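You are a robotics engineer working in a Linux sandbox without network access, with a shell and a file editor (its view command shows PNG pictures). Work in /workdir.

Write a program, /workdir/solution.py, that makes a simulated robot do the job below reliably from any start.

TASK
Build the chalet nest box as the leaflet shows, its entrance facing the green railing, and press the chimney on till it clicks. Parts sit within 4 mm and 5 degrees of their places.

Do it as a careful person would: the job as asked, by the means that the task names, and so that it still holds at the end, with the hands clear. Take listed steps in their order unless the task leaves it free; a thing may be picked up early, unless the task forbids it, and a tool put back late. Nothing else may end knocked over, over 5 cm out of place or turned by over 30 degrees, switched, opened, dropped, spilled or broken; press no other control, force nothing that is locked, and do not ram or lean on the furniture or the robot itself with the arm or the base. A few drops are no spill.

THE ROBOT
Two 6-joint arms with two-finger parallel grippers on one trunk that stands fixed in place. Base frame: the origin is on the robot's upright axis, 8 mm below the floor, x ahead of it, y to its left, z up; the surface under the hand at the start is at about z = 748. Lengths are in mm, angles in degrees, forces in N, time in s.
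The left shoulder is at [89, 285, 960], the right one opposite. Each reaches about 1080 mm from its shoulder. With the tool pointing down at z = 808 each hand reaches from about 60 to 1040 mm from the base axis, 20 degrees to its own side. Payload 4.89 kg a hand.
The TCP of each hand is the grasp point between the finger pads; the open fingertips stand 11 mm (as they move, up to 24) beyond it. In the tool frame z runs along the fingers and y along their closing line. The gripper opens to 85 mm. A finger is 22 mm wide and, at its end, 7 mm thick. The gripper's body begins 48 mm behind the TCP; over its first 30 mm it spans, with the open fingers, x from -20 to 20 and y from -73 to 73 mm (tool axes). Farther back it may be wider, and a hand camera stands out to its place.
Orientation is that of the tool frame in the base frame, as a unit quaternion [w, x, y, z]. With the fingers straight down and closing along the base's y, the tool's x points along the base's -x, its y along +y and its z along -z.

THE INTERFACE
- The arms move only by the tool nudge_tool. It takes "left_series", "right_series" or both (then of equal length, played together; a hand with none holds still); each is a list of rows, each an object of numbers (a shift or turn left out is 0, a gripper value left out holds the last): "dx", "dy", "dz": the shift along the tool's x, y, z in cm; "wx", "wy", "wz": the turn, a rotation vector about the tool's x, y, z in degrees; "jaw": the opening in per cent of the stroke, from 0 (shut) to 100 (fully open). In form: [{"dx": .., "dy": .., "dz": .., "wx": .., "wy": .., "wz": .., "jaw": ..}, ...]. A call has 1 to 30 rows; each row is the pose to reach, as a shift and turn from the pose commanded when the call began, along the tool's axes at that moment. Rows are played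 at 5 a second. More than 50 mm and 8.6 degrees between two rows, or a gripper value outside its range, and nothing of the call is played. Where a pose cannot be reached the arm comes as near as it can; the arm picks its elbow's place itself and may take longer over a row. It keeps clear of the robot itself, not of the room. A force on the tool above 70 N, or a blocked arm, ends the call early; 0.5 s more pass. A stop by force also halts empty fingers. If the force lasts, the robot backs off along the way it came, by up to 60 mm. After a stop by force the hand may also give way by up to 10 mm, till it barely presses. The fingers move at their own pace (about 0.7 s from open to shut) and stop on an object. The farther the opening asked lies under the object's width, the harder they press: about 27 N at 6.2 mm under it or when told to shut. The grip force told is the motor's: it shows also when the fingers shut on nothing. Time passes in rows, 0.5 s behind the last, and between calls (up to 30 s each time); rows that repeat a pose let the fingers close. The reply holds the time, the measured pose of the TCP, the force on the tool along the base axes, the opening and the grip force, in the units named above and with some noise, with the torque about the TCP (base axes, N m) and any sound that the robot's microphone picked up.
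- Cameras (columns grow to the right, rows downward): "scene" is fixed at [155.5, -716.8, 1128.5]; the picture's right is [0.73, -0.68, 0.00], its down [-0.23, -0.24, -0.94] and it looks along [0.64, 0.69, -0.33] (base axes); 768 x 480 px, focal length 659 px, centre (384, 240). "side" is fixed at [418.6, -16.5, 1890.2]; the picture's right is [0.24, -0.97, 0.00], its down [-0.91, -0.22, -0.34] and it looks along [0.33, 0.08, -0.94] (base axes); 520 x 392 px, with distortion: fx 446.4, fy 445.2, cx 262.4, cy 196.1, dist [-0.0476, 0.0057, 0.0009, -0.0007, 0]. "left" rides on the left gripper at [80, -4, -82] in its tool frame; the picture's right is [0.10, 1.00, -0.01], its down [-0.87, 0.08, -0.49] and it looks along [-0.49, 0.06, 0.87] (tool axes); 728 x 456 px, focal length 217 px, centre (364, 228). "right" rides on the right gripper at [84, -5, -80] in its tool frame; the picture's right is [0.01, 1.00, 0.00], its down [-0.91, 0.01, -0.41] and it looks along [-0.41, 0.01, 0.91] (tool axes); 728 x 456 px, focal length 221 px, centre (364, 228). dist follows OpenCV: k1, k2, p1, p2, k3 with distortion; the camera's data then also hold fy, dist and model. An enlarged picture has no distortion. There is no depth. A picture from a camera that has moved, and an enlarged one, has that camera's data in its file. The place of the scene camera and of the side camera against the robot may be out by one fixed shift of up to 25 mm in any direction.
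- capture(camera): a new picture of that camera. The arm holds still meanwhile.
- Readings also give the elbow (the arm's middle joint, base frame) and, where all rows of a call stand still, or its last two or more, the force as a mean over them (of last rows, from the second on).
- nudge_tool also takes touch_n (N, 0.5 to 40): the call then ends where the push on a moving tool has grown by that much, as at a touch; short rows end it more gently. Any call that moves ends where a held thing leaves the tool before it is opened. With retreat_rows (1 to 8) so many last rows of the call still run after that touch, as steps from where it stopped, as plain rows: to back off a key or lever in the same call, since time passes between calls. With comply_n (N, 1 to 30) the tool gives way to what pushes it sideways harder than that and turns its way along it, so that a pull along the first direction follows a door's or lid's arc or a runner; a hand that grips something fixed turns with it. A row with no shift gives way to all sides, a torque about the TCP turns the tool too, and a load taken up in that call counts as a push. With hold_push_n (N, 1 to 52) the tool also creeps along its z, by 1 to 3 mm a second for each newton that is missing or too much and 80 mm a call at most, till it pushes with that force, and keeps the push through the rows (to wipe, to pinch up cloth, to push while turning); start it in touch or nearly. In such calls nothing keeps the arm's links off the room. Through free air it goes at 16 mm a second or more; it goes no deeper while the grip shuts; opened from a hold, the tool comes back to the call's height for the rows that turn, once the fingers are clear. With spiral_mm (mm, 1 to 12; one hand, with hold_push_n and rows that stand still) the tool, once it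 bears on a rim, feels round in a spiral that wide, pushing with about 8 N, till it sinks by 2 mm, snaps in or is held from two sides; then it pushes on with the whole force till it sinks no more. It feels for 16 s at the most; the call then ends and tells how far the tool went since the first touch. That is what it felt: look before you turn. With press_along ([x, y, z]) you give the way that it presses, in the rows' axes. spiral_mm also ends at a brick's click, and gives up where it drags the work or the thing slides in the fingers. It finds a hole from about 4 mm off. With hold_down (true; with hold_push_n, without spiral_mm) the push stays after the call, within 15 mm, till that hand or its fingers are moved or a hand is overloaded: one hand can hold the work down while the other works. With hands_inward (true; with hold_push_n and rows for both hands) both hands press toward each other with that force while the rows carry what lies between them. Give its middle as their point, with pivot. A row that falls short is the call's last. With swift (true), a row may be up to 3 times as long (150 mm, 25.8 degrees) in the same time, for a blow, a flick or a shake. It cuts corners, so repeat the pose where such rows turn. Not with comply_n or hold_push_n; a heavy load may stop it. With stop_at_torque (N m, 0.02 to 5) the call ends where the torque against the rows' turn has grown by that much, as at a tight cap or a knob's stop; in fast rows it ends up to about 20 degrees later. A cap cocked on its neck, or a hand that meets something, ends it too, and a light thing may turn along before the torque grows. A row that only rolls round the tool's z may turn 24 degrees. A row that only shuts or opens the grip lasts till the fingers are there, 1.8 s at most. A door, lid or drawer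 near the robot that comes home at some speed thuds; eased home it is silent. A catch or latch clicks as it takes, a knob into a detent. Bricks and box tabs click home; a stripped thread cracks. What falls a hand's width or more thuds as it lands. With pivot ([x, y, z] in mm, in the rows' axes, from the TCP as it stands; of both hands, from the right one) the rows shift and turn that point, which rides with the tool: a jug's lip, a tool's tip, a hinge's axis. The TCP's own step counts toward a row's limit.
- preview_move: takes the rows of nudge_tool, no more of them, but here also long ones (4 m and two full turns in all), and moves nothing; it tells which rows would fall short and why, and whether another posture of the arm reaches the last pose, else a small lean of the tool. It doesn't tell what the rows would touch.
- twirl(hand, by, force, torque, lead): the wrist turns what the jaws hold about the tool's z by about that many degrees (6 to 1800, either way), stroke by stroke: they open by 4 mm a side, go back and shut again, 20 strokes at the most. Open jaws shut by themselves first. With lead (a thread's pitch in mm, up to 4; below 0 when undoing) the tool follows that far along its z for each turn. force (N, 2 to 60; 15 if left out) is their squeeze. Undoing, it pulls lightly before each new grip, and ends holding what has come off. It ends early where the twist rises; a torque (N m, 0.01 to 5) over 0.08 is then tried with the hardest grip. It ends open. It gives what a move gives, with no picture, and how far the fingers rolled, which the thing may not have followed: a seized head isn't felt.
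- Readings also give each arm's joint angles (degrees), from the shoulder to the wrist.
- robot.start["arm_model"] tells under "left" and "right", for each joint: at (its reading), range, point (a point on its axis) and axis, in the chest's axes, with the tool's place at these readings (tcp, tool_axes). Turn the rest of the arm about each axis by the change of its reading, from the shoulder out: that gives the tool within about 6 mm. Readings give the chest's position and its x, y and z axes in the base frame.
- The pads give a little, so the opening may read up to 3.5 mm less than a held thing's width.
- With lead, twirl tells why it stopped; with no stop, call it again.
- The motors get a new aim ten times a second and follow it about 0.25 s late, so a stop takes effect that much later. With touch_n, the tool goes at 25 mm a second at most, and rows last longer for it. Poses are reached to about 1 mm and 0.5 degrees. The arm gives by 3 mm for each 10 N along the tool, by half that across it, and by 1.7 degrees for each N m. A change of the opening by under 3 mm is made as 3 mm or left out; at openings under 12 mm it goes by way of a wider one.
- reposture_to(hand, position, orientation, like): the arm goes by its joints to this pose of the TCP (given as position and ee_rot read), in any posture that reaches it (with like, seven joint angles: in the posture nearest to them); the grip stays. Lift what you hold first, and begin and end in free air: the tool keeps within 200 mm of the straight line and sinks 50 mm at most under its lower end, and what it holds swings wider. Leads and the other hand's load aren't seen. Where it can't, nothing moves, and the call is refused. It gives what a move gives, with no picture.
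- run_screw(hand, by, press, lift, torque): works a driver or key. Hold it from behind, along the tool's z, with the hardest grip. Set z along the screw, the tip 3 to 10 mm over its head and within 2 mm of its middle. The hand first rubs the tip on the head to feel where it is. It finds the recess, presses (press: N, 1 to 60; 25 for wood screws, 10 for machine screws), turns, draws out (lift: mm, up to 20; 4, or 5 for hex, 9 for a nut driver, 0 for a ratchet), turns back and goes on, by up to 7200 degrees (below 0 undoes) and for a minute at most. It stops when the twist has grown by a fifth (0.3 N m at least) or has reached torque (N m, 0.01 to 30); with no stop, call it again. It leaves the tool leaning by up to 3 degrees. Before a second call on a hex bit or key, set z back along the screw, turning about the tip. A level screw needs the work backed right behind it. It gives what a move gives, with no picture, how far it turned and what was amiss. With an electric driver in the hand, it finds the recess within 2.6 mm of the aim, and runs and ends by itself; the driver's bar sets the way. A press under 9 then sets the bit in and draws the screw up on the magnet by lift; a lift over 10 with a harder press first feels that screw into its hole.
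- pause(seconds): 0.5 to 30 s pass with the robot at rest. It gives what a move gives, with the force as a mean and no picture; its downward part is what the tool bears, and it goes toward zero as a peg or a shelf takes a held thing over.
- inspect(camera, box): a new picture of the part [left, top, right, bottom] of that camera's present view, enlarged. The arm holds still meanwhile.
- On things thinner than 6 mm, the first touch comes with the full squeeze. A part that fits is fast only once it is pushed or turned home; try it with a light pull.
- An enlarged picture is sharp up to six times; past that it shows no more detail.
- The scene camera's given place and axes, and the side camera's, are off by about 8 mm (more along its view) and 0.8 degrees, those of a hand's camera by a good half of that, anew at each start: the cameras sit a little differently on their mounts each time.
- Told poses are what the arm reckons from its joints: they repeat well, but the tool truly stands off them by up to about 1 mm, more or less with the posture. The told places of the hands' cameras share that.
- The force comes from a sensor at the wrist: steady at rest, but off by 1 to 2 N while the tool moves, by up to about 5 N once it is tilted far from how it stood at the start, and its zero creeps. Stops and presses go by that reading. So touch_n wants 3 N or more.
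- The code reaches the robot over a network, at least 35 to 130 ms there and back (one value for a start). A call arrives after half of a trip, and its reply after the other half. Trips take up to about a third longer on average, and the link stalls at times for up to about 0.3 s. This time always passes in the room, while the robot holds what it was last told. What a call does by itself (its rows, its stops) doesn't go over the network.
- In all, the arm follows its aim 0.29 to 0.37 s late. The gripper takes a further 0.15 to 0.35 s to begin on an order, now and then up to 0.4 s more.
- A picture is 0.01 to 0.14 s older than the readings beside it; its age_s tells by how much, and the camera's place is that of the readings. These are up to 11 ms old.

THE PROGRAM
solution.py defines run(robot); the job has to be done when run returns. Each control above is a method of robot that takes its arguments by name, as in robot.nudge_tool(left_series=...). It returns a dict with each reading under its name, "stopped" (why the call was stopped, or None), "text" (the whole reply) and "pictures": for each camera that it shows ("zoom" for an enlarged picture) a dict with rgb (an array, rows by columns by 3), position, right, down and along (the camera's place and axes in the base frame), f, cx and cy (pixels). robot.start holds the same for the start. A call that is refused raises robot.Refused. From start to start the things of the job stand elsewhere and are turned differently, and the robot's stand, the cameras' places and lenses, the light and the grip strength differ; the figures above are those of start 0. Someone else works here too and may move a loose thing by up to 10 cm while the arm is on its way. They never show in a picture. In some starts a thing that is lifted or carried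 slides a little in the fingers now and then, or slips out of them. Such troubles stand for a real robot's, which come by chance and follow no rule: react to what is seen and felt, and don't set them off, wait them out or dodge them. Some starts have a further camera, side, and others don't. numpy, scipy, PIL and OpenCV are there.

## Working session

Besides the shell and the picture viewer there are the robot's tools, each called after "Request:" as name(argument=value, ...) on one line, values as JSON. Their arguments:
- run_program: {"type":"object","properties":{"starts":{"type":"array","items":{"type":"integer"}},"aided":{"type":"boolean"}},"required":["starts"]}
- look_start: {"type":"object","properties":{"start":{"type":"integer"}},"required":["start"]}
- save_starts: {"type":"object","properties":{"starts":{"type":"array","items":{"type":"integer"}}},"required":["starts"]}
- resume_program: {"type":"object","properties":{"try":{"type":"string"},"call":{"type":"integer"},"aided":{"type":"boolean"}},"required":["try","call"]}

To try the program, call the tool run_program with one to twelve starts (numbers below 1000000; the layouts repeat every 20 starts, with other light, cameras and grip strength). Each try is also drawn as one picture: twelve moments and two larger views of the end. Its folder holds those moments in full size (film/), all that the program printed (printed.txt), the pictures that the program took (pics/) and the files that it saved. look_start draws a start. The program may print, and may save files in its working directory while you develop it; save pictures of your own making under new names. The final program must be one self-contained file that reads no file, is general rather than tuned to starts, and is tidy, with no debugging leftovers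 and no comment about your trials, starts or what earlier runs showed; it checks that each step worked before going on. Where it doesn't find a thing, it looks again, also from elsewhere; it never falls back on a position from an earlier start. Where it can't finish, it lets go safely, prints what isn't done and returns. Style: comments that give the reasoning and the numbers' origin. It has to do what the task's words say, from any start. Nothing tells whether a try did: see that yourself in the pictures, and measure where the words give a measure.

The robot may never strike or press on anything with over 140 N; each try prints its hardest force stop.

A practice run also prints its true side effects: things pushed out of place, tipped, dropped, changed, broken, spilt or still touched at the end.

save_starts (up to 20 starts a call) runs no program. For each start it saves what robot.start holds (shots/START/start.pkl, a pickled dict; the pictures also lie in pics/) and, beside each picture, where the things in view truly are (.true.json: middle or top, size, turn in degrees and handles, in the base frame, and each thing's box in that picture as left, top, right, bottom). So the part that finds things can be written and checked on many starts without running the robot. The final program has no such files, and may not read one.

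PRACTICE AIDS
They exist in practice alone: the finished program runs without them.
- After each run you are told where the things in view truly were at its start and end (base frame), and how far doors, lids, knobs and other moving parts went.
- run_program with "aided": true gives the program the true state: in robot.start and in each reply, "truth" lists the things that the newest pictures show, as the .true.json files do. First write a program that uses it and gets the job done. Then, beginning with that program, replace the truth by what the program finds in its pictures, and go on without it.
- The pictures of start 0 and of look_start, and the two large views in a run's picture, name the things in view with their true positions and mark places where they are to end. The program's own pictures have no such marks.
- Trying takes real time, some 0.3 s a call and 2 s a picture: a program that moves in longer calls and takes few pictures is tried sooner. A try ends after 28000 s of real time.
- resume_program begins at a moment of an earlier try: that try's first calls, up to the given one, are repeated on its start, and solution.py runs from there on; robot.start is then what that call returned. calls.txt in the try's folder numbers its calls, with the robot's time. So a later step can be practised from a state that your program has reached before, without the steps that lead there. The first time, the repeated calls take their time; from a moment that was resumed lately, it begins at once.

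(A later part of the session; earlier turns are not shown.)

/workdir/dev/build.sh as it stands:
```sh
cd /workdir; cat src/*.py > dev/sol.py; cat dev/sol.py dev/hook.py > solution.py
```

```bash
cd /workdir && cat src/80_job.py
```

```text
# ======================================================================================
# Building
# ======================================================================================

TOUCH = 4.0    # N: just over the 2 N by which the force of a moving tool may be off
HARDEST = 180  # the cost of setting a part in with about 65 degrees of pitch, at the end of the reach
PATIENCE = 20  # rounds of moving or looking that may pass without another part being built in


class Builder(Bench):
    def steps_left(self):
        return [step for step in self.kit.steps if not any(body.pose is step[1] for body in self.built)]

    def next_place(self, part):
        return next(place for kind, place in self.steps_left() if kind == part.kind)

    def grown_box(self, place=None):
        """The box as it will stand when it is that place's turn, or else when it is finished."""
        before = itertools.takewhile(lambda step: step[1] is not place, self.kit.steps)
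        return [self.floor] + [self.kit.body(kind, self.floor.pose @ pose) for kind, pose in before]

    def turn_floor(self):
        """If a roof slope would be out of reach, turn the bare floor by a sill, by as little as will do."""
        def turned(yaw, pose):
            return turned_about(self.floor.middle, yaw * UP, pose)

        def cost(yaw):
            return hardest_placing(self.arms, self.kit, self.floor.at(turned(yaw, self.floor.pose)), self.furniture)

        if cost(0) < HARDEST:
            return
        yaw = next((yaw for yaw in (10, -10, 15, -15, 20, -20, 25, -25) if cost(yaw) < 0.7 * HARDEST), 0)
        for part in self.loose:
            if self.floor.at(turned(yaw, self.floor.pose)).distance(apply(part.pose, part.shape.edge)).min() < 4:
                self.take(self.plan(part))
                self.set_aside(self.holder())
                raise Trouble(f"the {part.kind} was in the floor's way")
        gap = 2 * THICK[1] + 2 * SPARE
        tools = [self.floor.pose @ self.kit.scaled(shift(x, 0, DECK + 4)) @ turn(z=90 * way) @ turn(y=180)
                 @ shift(z=-fingertip(14)) for x in (CORNER_X, -CORNER_X) for way in (1, -1)]
        arm, tool = min(itertools.product(self.arms, tools), key=lambda option: sum(
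            access_cost(option[0], turned(one, option[1]), HOVER * UP, gap, self.furniture) for one in (0, yaw)))
        self.travel(arm, shift(z=HOVER) @ tool, gap)
        if not arm.go(tool, step=5, touch_n=TOUCH + 1):
            arm.grip(0)
            arm.play([turned(one, tool) for one in np.linspace(0, yaw, 20)])
            arm.grip(gap)
            self.floor.pose = turned(yaw, self.floor.pose)
        arm.move(shift(z=HOVER) @ arm.aim)
        pictures = self.look_round(self.floor.middle)
        self.follow_box(pictures, self.standing(), (8, 8, 0, 0, 0, 6))
        self.take_stock(pictures)

    # ---- taking a part ----

    def plan(self, part, goal=None, gone=None):
        """How to take the part as things stand, or as they would with another part gone."""
        outline = apply(part.pose, part.shape.edge)
        lifted = np.vstack([outline + rise * UP for rise in range(6, 70, 8)])
        pinned = any(other.distance(lifted).min() < min(other.distance(outline).min(), 0) - 3
                     for other in self.loose if other not in (part, gone))
        return plan_transfer([] if pinned else self.arms, self.kit, part, goal,
                             [body for body in self.obstacles() if body not in (part, gone)])

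    def later_cost(self, part, place, goal=None):
        return plan_transfer(self.arms, self.kit, part, goal, self.furniture + self.grown_box(place)).cost

    def rescues(self, kind):
        """Plans to take the parts of later kinds that the growing box would shut in."""
        for part in self.loose:
            if part.kind != kind and self.floor.distance([part.middle])[0] < 150:
                later = self.later_cost(part, self.next_place(part))
                if later > 150 and (plan := self.plan(part)).cost < later / 4:
                    yield plan

    def choose(self, kind):
        """Which part to take next, and how; the like parts left over have to suit the later places."""
        if kind in self.missing():
            self.take_stock(self.look_over_table(np.array([-400, -130, 130, 420]) + self.dice.uniform(-60, 60, 4)))
        parts = sorted(filter(self.over_floor, self.loose), key=lambda part: part.middle[2])[-1:]
        if not parts:    # nothing lies on the box
            for plan in self.rescues(kind):
                return plan
            parts = [part for part in self.loose if part.kind == kind]
        if not parts:
            raise Trouble(f"no {kind} is to be seen", self.floor.middle)
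        place, *later = [place for one, place in self.steps_left() if one == kind]
        plans = [self.plan(part, self.floor.pose @ place if part.kind == kind else None) for part in parts]
        # Where no single hold serves, the part has to be passed on or set down in between.
        for i, part in enumerate(parts):
            if plans[i].arm is None:
                plan = self.plan(part)
                plans[i] = plan._replace(cost=plan.cost + NO_WAY)
        costs = [[2 * plan.cost for plan in plans]]    # what is hard now may be easy once its neighbours are gone
        costs += [[self.later_cost(part, one, self.floor.pose @ one) for part in parts] for one in later[:len(parts) - 1]]
        return plans[linear_sum_assignment(costs)[1][0]]

    def holder(self):
        return next((arm for arm in self.arms if arm.held), None)

    def take(self, plan):
        """Take the part up; if it cannot be had as it lies, take its neighbour, or else push it out."""
        if plan.arm:
            return self.pick(plan)
        part = plan.part
        outline = apply(part.pose, part.shape.edge)
        for neighbour in sorted(without(self.loose, part), key=lambda one: one.distance(outline).min())[:3]:
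            if self.plan(part, gone=neighbour).arm and (plan := self.plan(neighbour)).arm:
                return self.pick(plan)
        self.shove(part)

    def shove(self, part):
        _, arm, tool, stroke, drags = plan_shove(self.arms, self.kit, part, self.table, without(self.obstacles(), part))
        if arm is None:
            raise Trouble(f"no hand can get at the {part.kind}", part.middle)
        self.travel(arm, tool @ shift(z=-HOVER))
        arm.grip(0)
        touched = arm.go(tool @ shift(z=4 * drags), step=5, touch_n=TOUCH + 1)
        if drags and touched:
            arm.go(shift(*stroke) @ arm.aim, step=4, hold_push_n=2 * TOUCH, press_along=(-tool[2, :3]).tolist())
            arm.aim = arm.pose
        elif not touched:
            arm.go(shift(*stroke) @ tool, step=5, touch_n=TOUCH + 1)
            arm.move(shift(*-8 * unit(stroke)) @ arm.aim)
        arm.move(arm.aim @ shift(z=-HOVER))
        self.loose.remove(part)
        raise Trouble(f"the {part.kind} had to be pushed free", part.middle + stroke / 2)

    def sight(self, arm, part):
        """Refit the part in a picture from close by.  Whether it is still there."""
        pictures, others = [self.look(arm)], without(self.standing(), part) + self.box()
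        seen = fit(part, pictures, others, [1.5, 1.5, 0.3, 0.01, 0.01, 0.7], (3, 3, 0, 0, 0, 0))
        score, best = likeliest(self.kit, seen, pictures, others)
        if score > SURE and best is seen:
            part.pose = seen.pose
        return part.pose is seen.pose

    def shut_on(self, arm, part, tool, hold, lean=0):
        """Shut the fingers, which stand at about that pose.  Whether they have the part."""
        arm.grip(0)
        if -4 < arm.gap - hold.width < 4 + abs(lean) / 6:    # leaning pads meet it at a slant, till it is lifted
            # The pads square the part; what the arm missed its aim by remains in the other directions.
            miss = as_six(inverse(arm.pose) @ tool) * [1, 0, 1, 0, 1, 0]
            arm.held, arm.skew = part.at(motion(miss) @ inverse(hold.tool)), 0
        return arm.held is not None

    def pick(self, plan):
        """Take the part up.  It may be moved while the hand is on its way, so look twice on the way down."""
        arm, part = plan.arm, plan.part
        tool, way = taking(part, plan.hold, plan.lean)
        self.travel(arm, shift(*HOVER * way) @ tool, plan.gap)
        there = self.sight(arm, part)
        if there:
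            arm.move(shift(*38 * way) @ taking(part, plan.hold, plan.lean)[0])
            there = self.sight(arm, part)
            tool, way = taking(part, plan.hold, plan.lean)
        there = (there and not arm.go(tool, step=5, touch_n=TOUCH + 1)
                 and self.shut_on(arm, part, tool, plan.hold, plan.lean))
        self.loose.remove(part)
        if not there:
            arm.grip(plan.gap)
            arm.move(shift(*HOVER * way) @ tool, step=25)
            raise Trouble(f"the {part.kind} was not to be had where it had been", part.middle)
        if part.kind == "roof board":    # its batten is too low for the pads to square it fully
            arm.skew = min(abs(plan.lean), 12)
        arm.move(shift(*HOVER * way) @ tool, step=25)
        # One that lay in the box, or that has swung down as it was lifted, has to go higher.
        rim = max(body.corners[:, 2].max() for body in self.box()) if self.over_floor(arm.load()) else self.table[2, 3]
        short = rim + 15 - arm.load().corners[:, 2].min()
        if short > 0:
            arm.move(shift(z=short) @ arm.aim, step=25)

    def let_go(self, arm, way):
        part, arm.held = arm.load(), None
        arm.grip(min(arm.gap + SPARE, STROKE))
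        arm.move(shift(*way) @ arm.aim, step=15)
        return part

    def hand_over(self, giver):
        """Pass a part that is held by its edges to the other hand, which takes it by its faces."""
        taker = self.other(giver)
        # Between the shoulders, well inside the table's edge, and as low as there is room: it might slip.
        for height, y in itertools.product((130, 200, 270, 340), (0, 100, -100, 200, -200)):
            spot = np.array([self.table[0, 3] - 250, y, self.table[2, 3] + height])
            cost, pose, hold = plan_handover(giver, taker, self.kit, spot, self.obstacles())
            if cost < NO_WAY and min(body.distance([spot])[0] for body in self.box()) > 110:
                break
        else:
            raise Trouble(f"the hands cannot pass the {giver.held.kind}")
        self.travel(giver, pose)
        part = giver.load()
        if not self.fly(taker, part.pose @ shift(z=HOVER) @ hold.tool, hold.width + 2 * SPARE):
            raise Trouble(f"the {taker.hand} hand finds no way to the other one")
        pictures = [self.look(arm) for arm in self.arms]
        part.pose = fit_motion([part], pictures, [], giver.pose @ shift(z=12), [5, 1, 5, 1 + giver.skew, 4, 1],
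                               (8, 0, 5, giver.skew, 6, 0)) @ part.pose
        tool = part.pose @ hold.tool
        if taker.go(tool, step=5, touch_n=2 * TOUCH) or not self.shut_on(taker, part, tool, hold):
            taker.grip(hold.width + 2 * SPARE)
            taker.move(part.pose @ shift(z=HOVER) @ hold.tool)
            raise Trouble(f"the {taker.hand} hand missed the {part.kind}")
        self.let_go(giver, -HOVER * giver.aim[:3, 2])
        return taker

    def set_aside(self, arm):
        """Put the held part on a free spot, as near as can be to where both hands reach well."""
        part, obstacles = arm.held, self.furniture + self.loose + self.grown_box()
        spots = apply(self.table, lattice(range(-330, 151, 40), range(-520, 521, 40), [0]))
        spots = sorted(spots, key=lambda spot: np.linalg.norm(spot[:2] - HANDY))
        # It is stood upright if the hold allows that.
        rests = [resting(part.shape, turn(*roll)) for roll in ((0, 0), (90, 0), (-90, 0), (0, 90), (0, -90))]
        rests = [rest for rest in rests if tilt(rest @ inverse(part.pose)) > 120]

        def free(there):
            """It keeps a finger's room from the other parts, and a hand's from the box."""
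            outline, tool = apply(there.pose, part.shape.edge), shift(z=5) @ there.pose @ inverse(part.pose)
            return (to_table_edge(self.table, outline) > 25 and self.floor.distance(outline).min() > 60
                    and all(body.distance(outline).min() > 28 for body in self.standing())
                    and access_cost(arm, tool, HOVER * UP, arm.gap + SPARE, obstacles) < 60)

        options = (part.at(shift(*spot) @ turn(z=yaw) @ rest)
                   for rest, spot, yaw in itertools.product(rests, spots, self.dice.uniform(0, 30) + np.arange(0, 360, 30)))
        options = list(itertools.islice(filter(free, options), 16))
        if not options:
            raise Trouble(f"there is no free spot for the {part.kind}")
        # Best is a pose from which a single hold brings it to its place.
        place = self.next_place(part)
        there = next((one for one in options if self.later_cost(one, place, self.floor.pose @ place) < NO_WAY), options[0])
        self.travel(arm, shift(z=HOVER) @ there.pose @ inverse(part.pose))
        self.measure(arm, 10)
        arm.go(shift(z=-6) @ there.pose @ inverse(part.pose), step=5, touch_n=2 * TOUCH)
        self.loose.append(there)
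        self.let_go(arm, HOVER * UP)

    # ---- setting it in ----

    def side_view(self, point, others):
        """The scene camera's picture of the box and a point, laid true on the box."""
        side = self.watch((point + self.floor.middle) / 2, max(210, np.linalg.norm(point - self.floor.middle) / 2 + 130))
        self.anchor(side, self.box(), others, [3, 3, 6, 0.2, 0.2, 0.2], (3, 3, 0, 0, 0, 0))
        return side

    def measure(self, arm, slid):
        """Find the box, and the part in the fingers, in the same pictures: camera errors cancel."""
        part, close = arm.load(), self.look(arm)
        others = self.standing() + [Body(part.kind, part.shape, part.pose, margin=2)]
        followed = self.over_floor(part) and self.follow_box([close], others)    # a board may hide it
        side = self.side_view(part.middle, others)
        if self.over_floor(part) and not followed and joint_support(self.box(), [side], others) < BOX_SURE:
            raise Trouble("the box is not where it was", self.floor.middle)
        # Between the pads a part can only slide in their plane and turn about the closing line.
        others, skew = self.standing() + self.box(), arm.skew
        doubt = [5, 0.5 + skew / 4, 5, 0.03 + skew / 2, 4, 0.03 + skew / 4]
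        fits = [part.at(fit_motion([part], [close, side], others, arm.pose @ shift(z=12), doubt,
                                   (far, 0, far, skew, far, 0)) @ part.pose) for far in (slid, 2.5 * slid)]
        part = max(fits, key=lambda one: support(one, [close, side], others) + 0.05 * (one is fits[0]))
        # The side view has told its height and pitch.  A long part's place over the joint shows best from above.
        if JOINT_SPAN[part.kind]:
            moved = fit_motion([part], [close], others, part.pose, [3, 0.5, 1.5, 0.01, 0.01, 0.01], (3, 0, 0, 0, 0, 0))
            part.pose = part.pose @ shift(*(inverse(part.pose) @ moved @ part.pose)[:2, 3])
        seen = support(part, [close, side], others) > SURE
        if seen:
            arm.held.pose = inverse(arm.pose) @ part.pose
        return seen

    def over(self, arm, place, height):
        """The tool's pose that holds the part so high over its place."""
        return self.floor.pose @ place @ shift(z=height) @ inverse(arm.held.pose)

    def offset(self, arm, place):
        return as_six(inverse(self.floor.pose @ place) @ arm.load().pose)

    def lower(self, arm, place, span):
        """Lower the part until it bears, and tell which of its two ends do."""
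        force, moment = arm.force, arm.moment
        axes = (self.floor.pose @ place)[:3, :3]
        for _ in range(6):
            arm.go(self.over(arm, place, -3), step=3, touch_n=TOUCH)
            # The arm gives 3 mm for 10 N, and 10 N take a part over the rounded lip of a notch.
            arm.play([self.over(arm, place, self.offset(arm, place)[2] - 3.5)] * 3)
            push = (arm.force - force) @ axes[:, 2]
            if push > TOUCH or self.offset(arm, place)[2] < -2:
                break
        hand = inverse(arm.held.pose)[0, 3]
        bearing = hand - (arm.moment - moment) @ axes[:, 1] / max(push, TOUCH)
        return np.array([bearing < (hand + span) / 2, bearing > (hand - span) / 2]) | (span == 0)

    def seat(self, arm, place):
        """Lower the held part into its joint; where it lands on the rim, lift it and aim anew.

        Sliding it about on the rim would only drag the light parts under it along.
        """
        kind = arm.held.kind
        depth, span = JOINT_DEPTH[kind] * self.kit.scale, JOINT_SPAN[kind] * self.kit.scale
        if not self.reach(arm, self.over(arm, place, depth + ABOVE)):
            return False
        self.park(self.other(arm))
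        if not self.measure(arm, 10):
            return False
        mouths, aim = Mouths(span), np.zeros(3)
        for _ in range(10):
            aside = place @ shift(*aim[:2]) @ turn(z=aim[2])
            if arm.go(self.over(arm, aside, depth + 6), step=5, touch_n=2 * TOUCH):
                arm.move(self.over(arm, place, depth + HOVER))
                raise Trouble(f"something lies on the place of the {kind}", self.floor.middle)
            self.measure(arm, 4)
            arm.move(self.over(arm, aside, depth + 2.5), step=10)
            caught = self.lower(arm, aside, span)
            # The shallowest rim is 6 mm high.  The chimney may stop at its catch, half way down.
            height = self.offset(arm, place)[2]
            if height < (7 if kind == "chimney" else 4.5):
                arm.move(self.over(arm, aside, height))
                if kind == "chimney" or (caught.all() and height < 2.2):
                    return True
                # With one end on the rim it may have turned in the fingers.  The pictures tell.
                if self.measure(arm, 5) and self.sits(arm.load(), place, 3):
                    return True
            aim = mouths.next_aim(self.offset(arm, place)[[0, 1, 5]], caught)
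            arm.move(self.over(arm, aside, depth + 6), step=10)
        return False

    def sits(self, part, place, play):
        """Whether it is at its place, with neither joint more than `play` too high."""
        joints = np.outer((-1, 1), [JOINT_SPAN[part.kind], 0, 0])
        off = apply(inverse(self.floor.pose @ place) @ part.pose, joints) - joints
        return np.abs(off[:, :2]).max() < 4 and off[:, 2].max() < play

    def confirm(self, kind, place, pictures):
        """Whether the part is to be seen at its place.  It counts as built if it also sits right."""
        self.follow_box(pictures, self.standing() + [self.kit.body(kind, self.floor.pose @ place)])
        part, others = self.kit.body(kind, self.floor.pose @ place), self.standing() + self.box()
        pictures = pictures + [self.side_view(part.middle, self.standing() + [part])]
        seen = max((fit(part.at(part.pose @ shift(z=rise)), pictures, others, [3, 3, 3, 0.3, 3, 2], (2, 2, 7, 0, 7, 0))
                    for rise in (0, 14)), key=lambda body: support(body, pictures, others))
        if credit(seen, pictures, others) < FOUND:    # an empty place has edges and wood round it, too
            return False
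        # A part that rests on a rim is 6 mm or more too high at that end.  The chimney is yet to be pressed on.
        if self.sits(seen, place, 9 if kind == "chimney" else 4):
            self.built.append(self.kit.body(kind, place))
        else:
            self.loose.append(seen)
        return True

    def recheck(self, pictures):
        """Confirm anew the parts that nothing rests on, and those under any that fail."""
        while self.built:
            count, top = len(self.built), max(body.pose[2, 3] for body in self.built)
            for body in list(self.built):
                if body.kind == "roof board" or (body.pose[2, 3] > top - 1 and not self.clicked()):
                    self.built.remove(body)
                    self.confirm(body.kind, body.pose, pictures)
            if len(self.built) == count:
                break

    def clicked(self):
        return any(arm.clicks for arm in self.arms)

    def press_chimney(self):
        """Press on the cap with shut fingers, harder each time, until the catch has clicked."""
        chimney = self.grown_box()[-1]
        top = apply(chimney.pose, chimney.shape.high * UP)
        options = list(pokes(self.arms, top + 10 * UP, self.obstacles(), yaws=(0,)))
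        if not options:
            raise Trouble("no hand reaches the chimney's cap")
        _, arm, tool = min(options, key=lambda option: option[0])
        tool = shift(z=-10) @ tool
        self.travel(arm, shift(z=30) @ tool)
        arm.grip(0)
        arm.go(shift(z=-3) @ tool, step=3, touch_n=TOUCH)
        for force in (20, 35, 52, 52):    # push fits take 5 to 45 N
            arm.play([arm.aim] * 15, hold_push_n=force, press_along=(-tool[2, :3]).tolist())
            arm.aim = arm.pose
            if self.clicked():
                break
        arm.move(shift(z=50) @ tool, step=10)
        if not self.clicked():
            raise Trouble("the chimney has not clicked", top)

    # ---- the job ----

    def advance(self, kind, place):
        """Do what brings the next part nearer to its place."""
        if not any(body.kind == "chimney" for body in self.built):
            for arm in self.arms:
                arm.clicks = 0
        if not self.holder():
            if not self.built and not any(map(self.over_floor, self.loose)):
                self.turn_floor()
            self.take(self.choose(kind))
        arm = self.holder()
        if on_foot_and_top(inverse(arm.held.pose)):
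            arm = self.hand_over(arm)
        if arm.held.kind != kind or any(map(self.over_floor, self.loose)):
            return self.set_aside(arm)
        hold = Hold(0, inverse(arm.held.pose), arm.gap - 2)
        cost, twist = placing_cost(arm, kind, self.floor.pose @ place, hold, self.obstacles())
        if cost >= NO_WAY or tilt(hold.tool) < 115:
            return self.set_aside(arm)
        if not self.seat(arm, place @ twist):
            self.set_aside(arm)
            raise Trouble(f"the {kind} would not go in", self.floor.middle)
        self.let_go(arm, (self.floor.pose @ place)[:3, 2] * (JOINT_DEPTH[kind] + ABOVE))
        if not self.confirm(kind, place, [self.look(arm)]):
            raise Trouble(f"the {kind} is not to be seen at its place", self.floor.middle)

    def look_again(self, spot):
        """See how things stand round a spot."""
        pictures = self.look_round(np.r_[spot[:2], self.table[2, 3]])
        at_box = self.floor.distance([np.r_[spot[:2], self.floor.middle[2]]])[0] < 60
        for kind, place in self.steps_left()[:1]:
            if at_box and kind in self.missing():    # it may have fallen into its place
                self.confirm(kind, place, pictures)
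        self.take_stock(pictures)
        if at_box:
            self.recheck(pictures)

    def build(self):
        """Go on from whatever is seen, for as long as that still leads anywhere."""
        self.survey()
        spot, most, rounds = None, 0, 0
        while rounds < PATIENCE:
            try:
                if spot is not None:
                    self.look_again(spot)
                elif self.steps_left():
                    self.advance(*self.steps_left()[0])
                else:
                    self.press_chimney()
                    self.look_again(self.floor.middle)
                    if not self.steps_left():
                        return
                spot = None
            except (Trouble, self.robot.Refused) as trouble:
                print(f"{trouble}; going on from there")
                spot = getattr(trouble, "spot", None)
            most, rounds = (len(self.built), 0) if len(self.built) > most else (most, rounds + 1)
        raise Trouble("no try has led further")

    def wind_up(self):
        """Leave the hands empty and clear of the work."""
        for arm in self.arms:
            with contextlib.suppress(Trouble, self.robot.Refused):
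                if arm.held:
                    self.set_aside(arm)
            with contextlib.suppress(Trouble, self.robot.Refused):
                if arm.held:    # then it is set down right here, on whatever is under it
                    drop = arm.load().corners[:, 2].min() - self.table[2, 3] + 6
                    arm.go(shift(z=-drop) @ arm.aim, step=5, touch_n=2 * TOUCH)
                    self.let_go(arm, HOVER * UP)
                self.park(arm)


def run(robot):
    builder = Builder(robot)
    try:
        builder.build()
        print("The nest box is built, and its chimney has clicked.")
    except (Trouble, robot.Refused) as trouble:
        left = [kind for kind, _ in builder.steps_left()] if builder.kit else ["everything"]
        print(f"Not finished: {trouble}. Still to do: {', '.join(left) or 'pressing the chimney home'}.")
    if builder.kit:
        builder.wind_up()
```

```bash
cd /workdir && cat src/10_geometry.py; cat dev/rp.py; cat dev/resume.py; cat exp/one.py
```

```text
import contextlib
import functools
import itertools
import re
from collections import namedtuple

import cv2
import numpy as np
from numpy.linalg import inv as inverse
from scipy.optimize import linear_sum_assignment
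from scipy.sparse.csgraph import dijkstra
from scipy.spatial.distance import cdist
from scipy.spatial.transform import Rotation

# ======================================================================================
# Poses: 4 x 4 matrices, lengths in mm, angles in degrees
# ======================================================================================

UP = np.array([0.0, 0.0, 1.0])
HANDS = ("left", "right")
SIDE = {"left": 1, "right": -1}


def shift(x=0.0, y=0.0, z=0.0):
    pose = np.eye(4)
    pose[:3, 3] = x, y, z
    return pose


def turn(x=0.0, y=0.0, z=0.0):
    """The turn by a rotation vector."""
    pose = np.eye(4)
    pose[:3, :3] = cv2.Rodrigues(np.radians(np.array([x, y, z], float)))[0]
    return pose


def motion(six):
    return shift(*six[:3]) @ turn(*six[3:6])


def as_six(pose):
    return np.r_[pose[:3, 3], Rotation.from_matrix(pose[:3, :3]).as_rotvec(degrees=True)]


def pose_of(position, rotation):
    pose = shift(*position)
    pose[:3, :3] = rotation.as_matrix()
    return pose


def apply(pose, points):
    return np.asarray(points, float) @ pose[:3, :3].T + pose[:3, 3]


def turned_about(point, rotation_vector, pose):
    """The pose, turned about a point; both the point and the turn are in the base frame."""
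    return shift(*point) @ turn(*rotation_vector) @ shift(*-np.asarray(point)) @ pose


def unit(vectors):
    return vectors / np.maximum(np.linalg.norm(vectors, axis=-1, keepdims=True), 1e-9)


def dot(a, b):
    return np.einsum("...i,...i->...", a, b)


def swing(a, b):
    """The rotation vector that takes direction a to direction b by the shortest way."""
    axis = np.cross(a, b)
    return unit(axis) * np.degrees(np.arctan2(np.linalg.norm(axis), np.dot(a, b)))


def tilt(pose):
    """By how much the pose's z leans from the upright."""
    return np.degrees(np.arccos(np.clip(pose[2, 2], -1, 1)))


def heading(vector):
    return np.degrees(np.arctan2(vector[1], vector[0]))


def wrapped(angle):
    return (angle + 180.0) % 360.0 - 180.0


def lattice(*axes):
    return np.stack(np.meshgrid(*axes, indexing="ij"), -1).reshape(-1, len(axes)).astype(float)


# ======================================================================================
# Shapes: unions of convex prisms, with the edges and faces that a camera can see
# ======================================================================================


class Prism:
    """A convex outline in (x, z), drawn out along y, with edges rounded by `rounding`."""

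    def __init__(self, outline, span, colour=None, rounding=0.0, pose=np.eye(4)):
        outline = np.array(outline, float)
        count = len(outline)
        self.colour, self.rounding = colour, rounding
        near, far = (apply(pose, np.insert(outline, 1, y, axis=1)) for y in span)
        self.corners = np.vstack([near, far])
        self.faces = [np.array([near[i], near[(i + 1) % count], far[(i + 1) % count], far[i]])
                      for i in range(count)] + [near, far]
        planes = []
        for face in self.faces:
            normal = unit(np.cross(face[1] - face[0], face[2] - face[1]))
            normal *= np.sign(normal @ (face[0] - self.corners.mean(0)))
            planes.append(np.r_[normal, -normal @ face[0]])
        self.planes = np.array(planes)
        normals = self.planes[:, :3]
        self.edges = []
        for i in range(count):
            j = (i + 1) % count
            self.edges += [(near[i], near[j], normals[i], normals[-2]),
                           (far[i], far[j], normals[i], normals[-1]),
                           (near[j], far[j], normals[i], normals[j])]


def block(xs, ys, zs, colour=None, rounding=0.0, pose=np.eye(4)):
    outline = [(xs[0], zs[0]), (xs[1], zs[0]), (xs[1], zs[1]), (xs[0], zs[1])]
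    return Prism(outline, ys, colour, rounding, pose)


class Shape:
    """Prisms and flat circles (pose with z out of the face, radius, colour round about)."""

    def __init__(self, prisms, circles=(), visible=True):
        self.prisms = prisms
        most = max(len(prism.planes) for prism in prisms)
        self.planes = np.array([np.resize(prism.planes, (most, 4)) for prism in prisms], np.float32)
        self.corners = np.vstack([prism.corners for prism in prisms])
        self.low, self.high = self.corners.min(0), self.corners.max(0)
        self.middle = (self.low + self.high) / 2
        self.radius = np.linalg.norm(self.high - self.middle)
        if visible:
            self._sample_edges(circles)
            self._sample_faces()

    def _heights(self, points):
        """How far each point lies outside each plane: prisms x faces x points."""
        return self.planes[..., :3] @ np.asarray(points, np.float32).T + self.planes[..., 3:]

    def distance(self, points):
        """A lower bound of the distance to the shape, below 0 inside it."""
        return self._heights(points).max(1).min(0)

    def blocks(self, eye, points, margin):
        """Whether the shape, grown by the margin, lies between the eye and each point."""
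        rays = points - eye
        with np.errstate(divide="ignore", invalid="ignore"):
            a, b = (self.low - margin - eye) / rays, (self.high + margin - eye) / rays
            hit = np.maximum(np.minimum(a, b).max(1), 0) < np.minimum(np.maximum(a, b).min(1), 1)
            if hit.any():
                start, end = self._heights(eye[None]) - margin, self._heights(points[hit]) - margin
                cut = start / (start - end)
                enter = np.where(start >= end, cut, 0).max(1, initial=0)
                leave = np.where(start < end, cut, 1).min(1, initial=1)
                hit[hit] = (enter < leave).any(0)
        return hit

    def _sample_edges(self, circles):
        """Points along the edges, each with its tangent and the normals of its two faces."""
        rows = []
        for prism in self.prisms:
            alike = Shape([p for p in self.prisms if p.colour == prism.colour], visible=False)
            for start, end, first, second in prism.edges:
                length = np.linalg.norm(end - start)
                if length < 5:
                    continue
                # Short edges are sampled more densely: they alone fix a part along its length.
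                count = int(round(1.3 * np.sqrt(length - 3)))
                tangent = (end - start) / length
                points = start + np.outer(1.5 + (np.arange(count) + 0.5) / count * (length - 3), tangent)
                probes = [points + 0.3 * way for way in (first - second, second - first, first + second)]
                free = np.array([self.distance(probe) > 0 for probe in probes])
                seam = np.any([alike.distance(probe) <= 0 for probe in probes], 0)
                for point, open_ in zip(points[~seam], free.T[~seam]):
                    if open_.all():
                        faces, rounding = (first, second, first + second), prism.rounding
                    elif open_[0] != open_[1]:    # where it stands on something of another colour
                        faces, rounding = ((first, first, second) if open_[0] else (second, second, first)), 0
                    else:
                        continue
                    rows.append((point, tangent, *faces, rounding, COLOURS.index(prism.colour)))
        for pose, radius, colour in circles:
            for angle in np.arange(0, 360, 24):
                spoke = pose @ turn(z=angle)
                rows.append((apply(spoke, [radius, 0, 0]), spoke[:3, 1], spoke[:3, 2], spoke[:3, 2],
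                             -spoke[:3, 0], 0, COLOURS.index(colour)))
        (self.edge, self.tangent, self.first, self.second, self.outward, self.rounding,
         self.edge_colour) = map(np.array, zip(*rows))

    def _sample_faces(self):
        """Points on the open faces, clear of their edges, with normal and colour."""
        rows = []
        for prism in self.prisms:
            for face, plane in zip(prism.faces, prism.planes):
                along = unit(face[1] - face[0])
                axes = np.array([along, np.cross(plane[:3], along)])
                flat = (face - face[0]) @ axes.T
                size = np.ptp(flat, axis=0)
                counts = np.maximum(np.sqrt(size) * 0.8 - 0.8, 1).astype(int)
                grid = lattice(*[(np.arange(n) + 0.5) / n for n in counts]) * size + flat.min(0)
                points = face[0] + grid @ axes
                rim = np.sort(points @ prism.planes[:, :3].T + prism.planes[:, 3], 1)[:, -2]
                for point in points[(rim < -1.6) & (self.distance(points + plane[:3]) > 0.5)]:
                    rows.append((point, plane[:3], COLOURS.index(prism.colour)))
        self.skin, self.skin_normal, self.skin_colour = map(np.array, zip(*rows))

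    def contour(self, eye):
        """The edges that face the eye: sample numbers, points, outward ways, which are outlines.

        A rounded edge shows where the line of sight grazes it, or, with both of its faces in
        view, half way round.
        """
        sight = unit(eye - self.edge)
        facing = np.array([dot(self.first, sight), dot(self.second, sight)])
        outward = unit(np.cross(self.tangent, sight))
        outward *= np.where(dot(outward, self.outward) < 0, -1, 1)[:, None]
        both = self.first + self.second
        cosine = dot(self.first, self.second)
        outline = (facing.min(0) < 0.04) | (cosine > 0.999)
        rim = np.where(outline[:, None], outward, unit(both))
        points = self.edge + self.rounding[:, None] * (rim - both / (1 + cosine)[:, None])
        seen = np.flatnonzero((facing.max(0) > 0.08) & (np.abs(dot(self.tangent, sight)) < 0.95))
        seen = seen[~self.blocks(eye, self.edge[seen] + 0.4 * unit(both[seen]), 0.0)]
        return seen, points[seen], outward[seen], outline[seen]


class Body:
    """A shape at a pose."""

    def __init__(self, kind, shape, pose, margin=0.8):
        self.kind, self.shape, self.pose = kind, shape, pose
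        self.margin = margin    # edges that it all but hides are not used either

    def at(self, pose):
        return Body(self.kind, self.shape, pose, self.margin)

    @property
    def middle(self):
        return apply(self.pose, self.shape.middle)

    @property
    def corners(self):
        return apply(self.pose, self.shape.corners)

    def distance(self, points):
        return self.shape.distance(apply(inverse(self.pose), points))

    def hides(self, eye, points):
        back = inverse(self.pose)
        return self.shape.blocks(apply(back, eye), apply(back, points), self.margin)


from data import *
import pickle,types
np.set_printoptions(suppress=True,precision=1,linewidth=200)
def states(d):
    f=open(d+'/states.pkl','rb'); S={}
    while True:
        try: s=pickle.load(f); S[s['n']]=s
        except EOFError: return S
def restore(B,s):
    for c,m,g in zip([a.camera for a in B.arms]+[B.scene_camera],s['mount'],s['grey']): c.mount=m; c.grey=g
    for a,aim,r in zip(B.arms,s['aim'],s['reading']): a.aim=aim; a.reading=r
    if s['table'] is not None: B.table=s['table']; k=s.get('leafsize',205)/210; B.furniture=furniture_at(B.table,Body('l',Shape([block((0,297*k),(-210*k,210*k),(-3,0),pose=turn(y=-60))],visible=False),s['leaflet']))
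    if s['scale']:
        B.kit=Kit(s['scale']); B.floor=B.kit.body('floor',s['floor']); B.loose=[B.kit.body(*b) for b in s['loose']]; B.built=[B.kit.body(*min(B.kit.steps,key=lambda st:np.abs(st[1]-b[1]).sum())) for b in s['built']]
        for a,h in zip(B.arms,s['held']): a.held=h and B.kit.body(*h)
    return B
class Run:
    def __init__(s,d):
        s.d=d if '/' in d else 'runs/'+d.replace('_','_start'); s.S=states(s.d); s.n=int(s.d.split('start')[1].split('_')[0]); s.start=pickle.load(open(f'shots/{s.n%20}/start.pkl','rb'))
    def bench(s,n): return restore(Builder(types.SimpleNamespace(start=s.start)),s.S[n])
    def pic(s,n,B):
        st=s.S[n]; A=[Arm(B.robot,h) for h in HANDS]
        for a,r in zip(A,st['reading']): a.reading=r
        scr=[a.gripper() for a in A]+([a.as_body(smallest=25,share=.65) for a in A] if st['cam']==2 else [])
        return Picture(raw(sorted(glob.glob(f'{s.d}/pics/*_zoom.png'),key=lambda f:int(os.path.basename(f).split('_')[0]))[sorted(s.S).index(n)-len(s.S)]),([a.camera for a in B.arms]+[B.scene_camera])[st['cam']],scr)
    def show(s,n,B=None,plain=False):
        B=B or s.bench(n); p=s.pic(n,B)
        if plain: p.screens=[]
        im=draw(p,[] if plain or not B.kit else B.standing()+B.box()+[a.held.at(a.pose@a.held.pose) for a in B.arms if a.held]); cv2.putText(im,f'{s.n}:{n} '+s.S[n]['by'],(3,14),0,.5,(0,255,255)); return im
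def sheet(ims,n=2,k=1,f='v/a.jpg'):
    ims=[cv2.resize(i,(int(728*k),int(456*k)),interpolation=cv2.INTER_AREA if k<1 else cv2.INTER_CUBIC) for i in ims]; ims+=[ims[0]*0]*(-len(ims)%n)
    cv2.imwrite(f,np.vstack([np.hstack(ims[i:i+n]) for i in range(0,len(ims),n)]),[1,92])
if __name__=='__main__':
    ims=[]
    for a in sys.argv[1:]:
        if '_' in a: R=Run(a); continue
        n=int(a.rstrip('p')); ims.append(R.show(min(R.S,key=lambda k:abs(k-n)),plain=a[-1]=='p'))
    sheet(ims,*((2,1) if len(ims)<5 else (3,.75)))
def replay(R,n):
    """bench at picture call n whose look/watch give the recorded pictures in turn"""
    B=R.bench(n); q=[k for k in sorted(R.S) if k>=n]
    B.look=lambda *a,**k:R.pic(q.pop(0),B); B.watch=B.look; return B
# python dev/resume.py 008_3 83 exp/foo.py  -> solution.py that restores the state at that picture call and runs foo's go(B)
import os; os.system('sh /workdir/dev/build.sh')
from rp import *
import base64,inspect,zlib
R=Run(sys.argv[1]); n=int(sys.argv[2])
st={k:v for k,v in R.start.items() if k!='pictures'}
st['pictures']={c:dict(raw(f'{R.d}/pics/000_{c}.png')) for c in ('left','right','scene')}
for p in st['pictures'].values(): p['rgb']=p['rgb']*0
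blob=base64.b64encode(zlib.compress(pickle.dumps((st,R.S[n]))))
open('solution.py','a').write(f'''
import base64,zlib
{inspect.getsource(restore)}
{open(sys.argv[3]).read()}
def run(robot):
    st,s=_pk.loads(zlib.decompress(base64.b64decode({blob!r})))
    r=_R(robot); r.start=st; _S['n']={n}
    go(restore(Builder(r),s))
''')
def go(B):
    while B.steps_left()[0][0] in B.missing(): B.built.append(B.kit.body(*B.steps_left()[0]))
    n=len(B.built); B.survey=lambda:None; adv=B.advance; k=[0]
    def advance(*a):
        k[0]+=1
        if len(B.built)>n or k[0]>5: raise SystemExit
        adv(*a)
    B.advance=advance
    try: B.build()
    except SystemExit: pass
```

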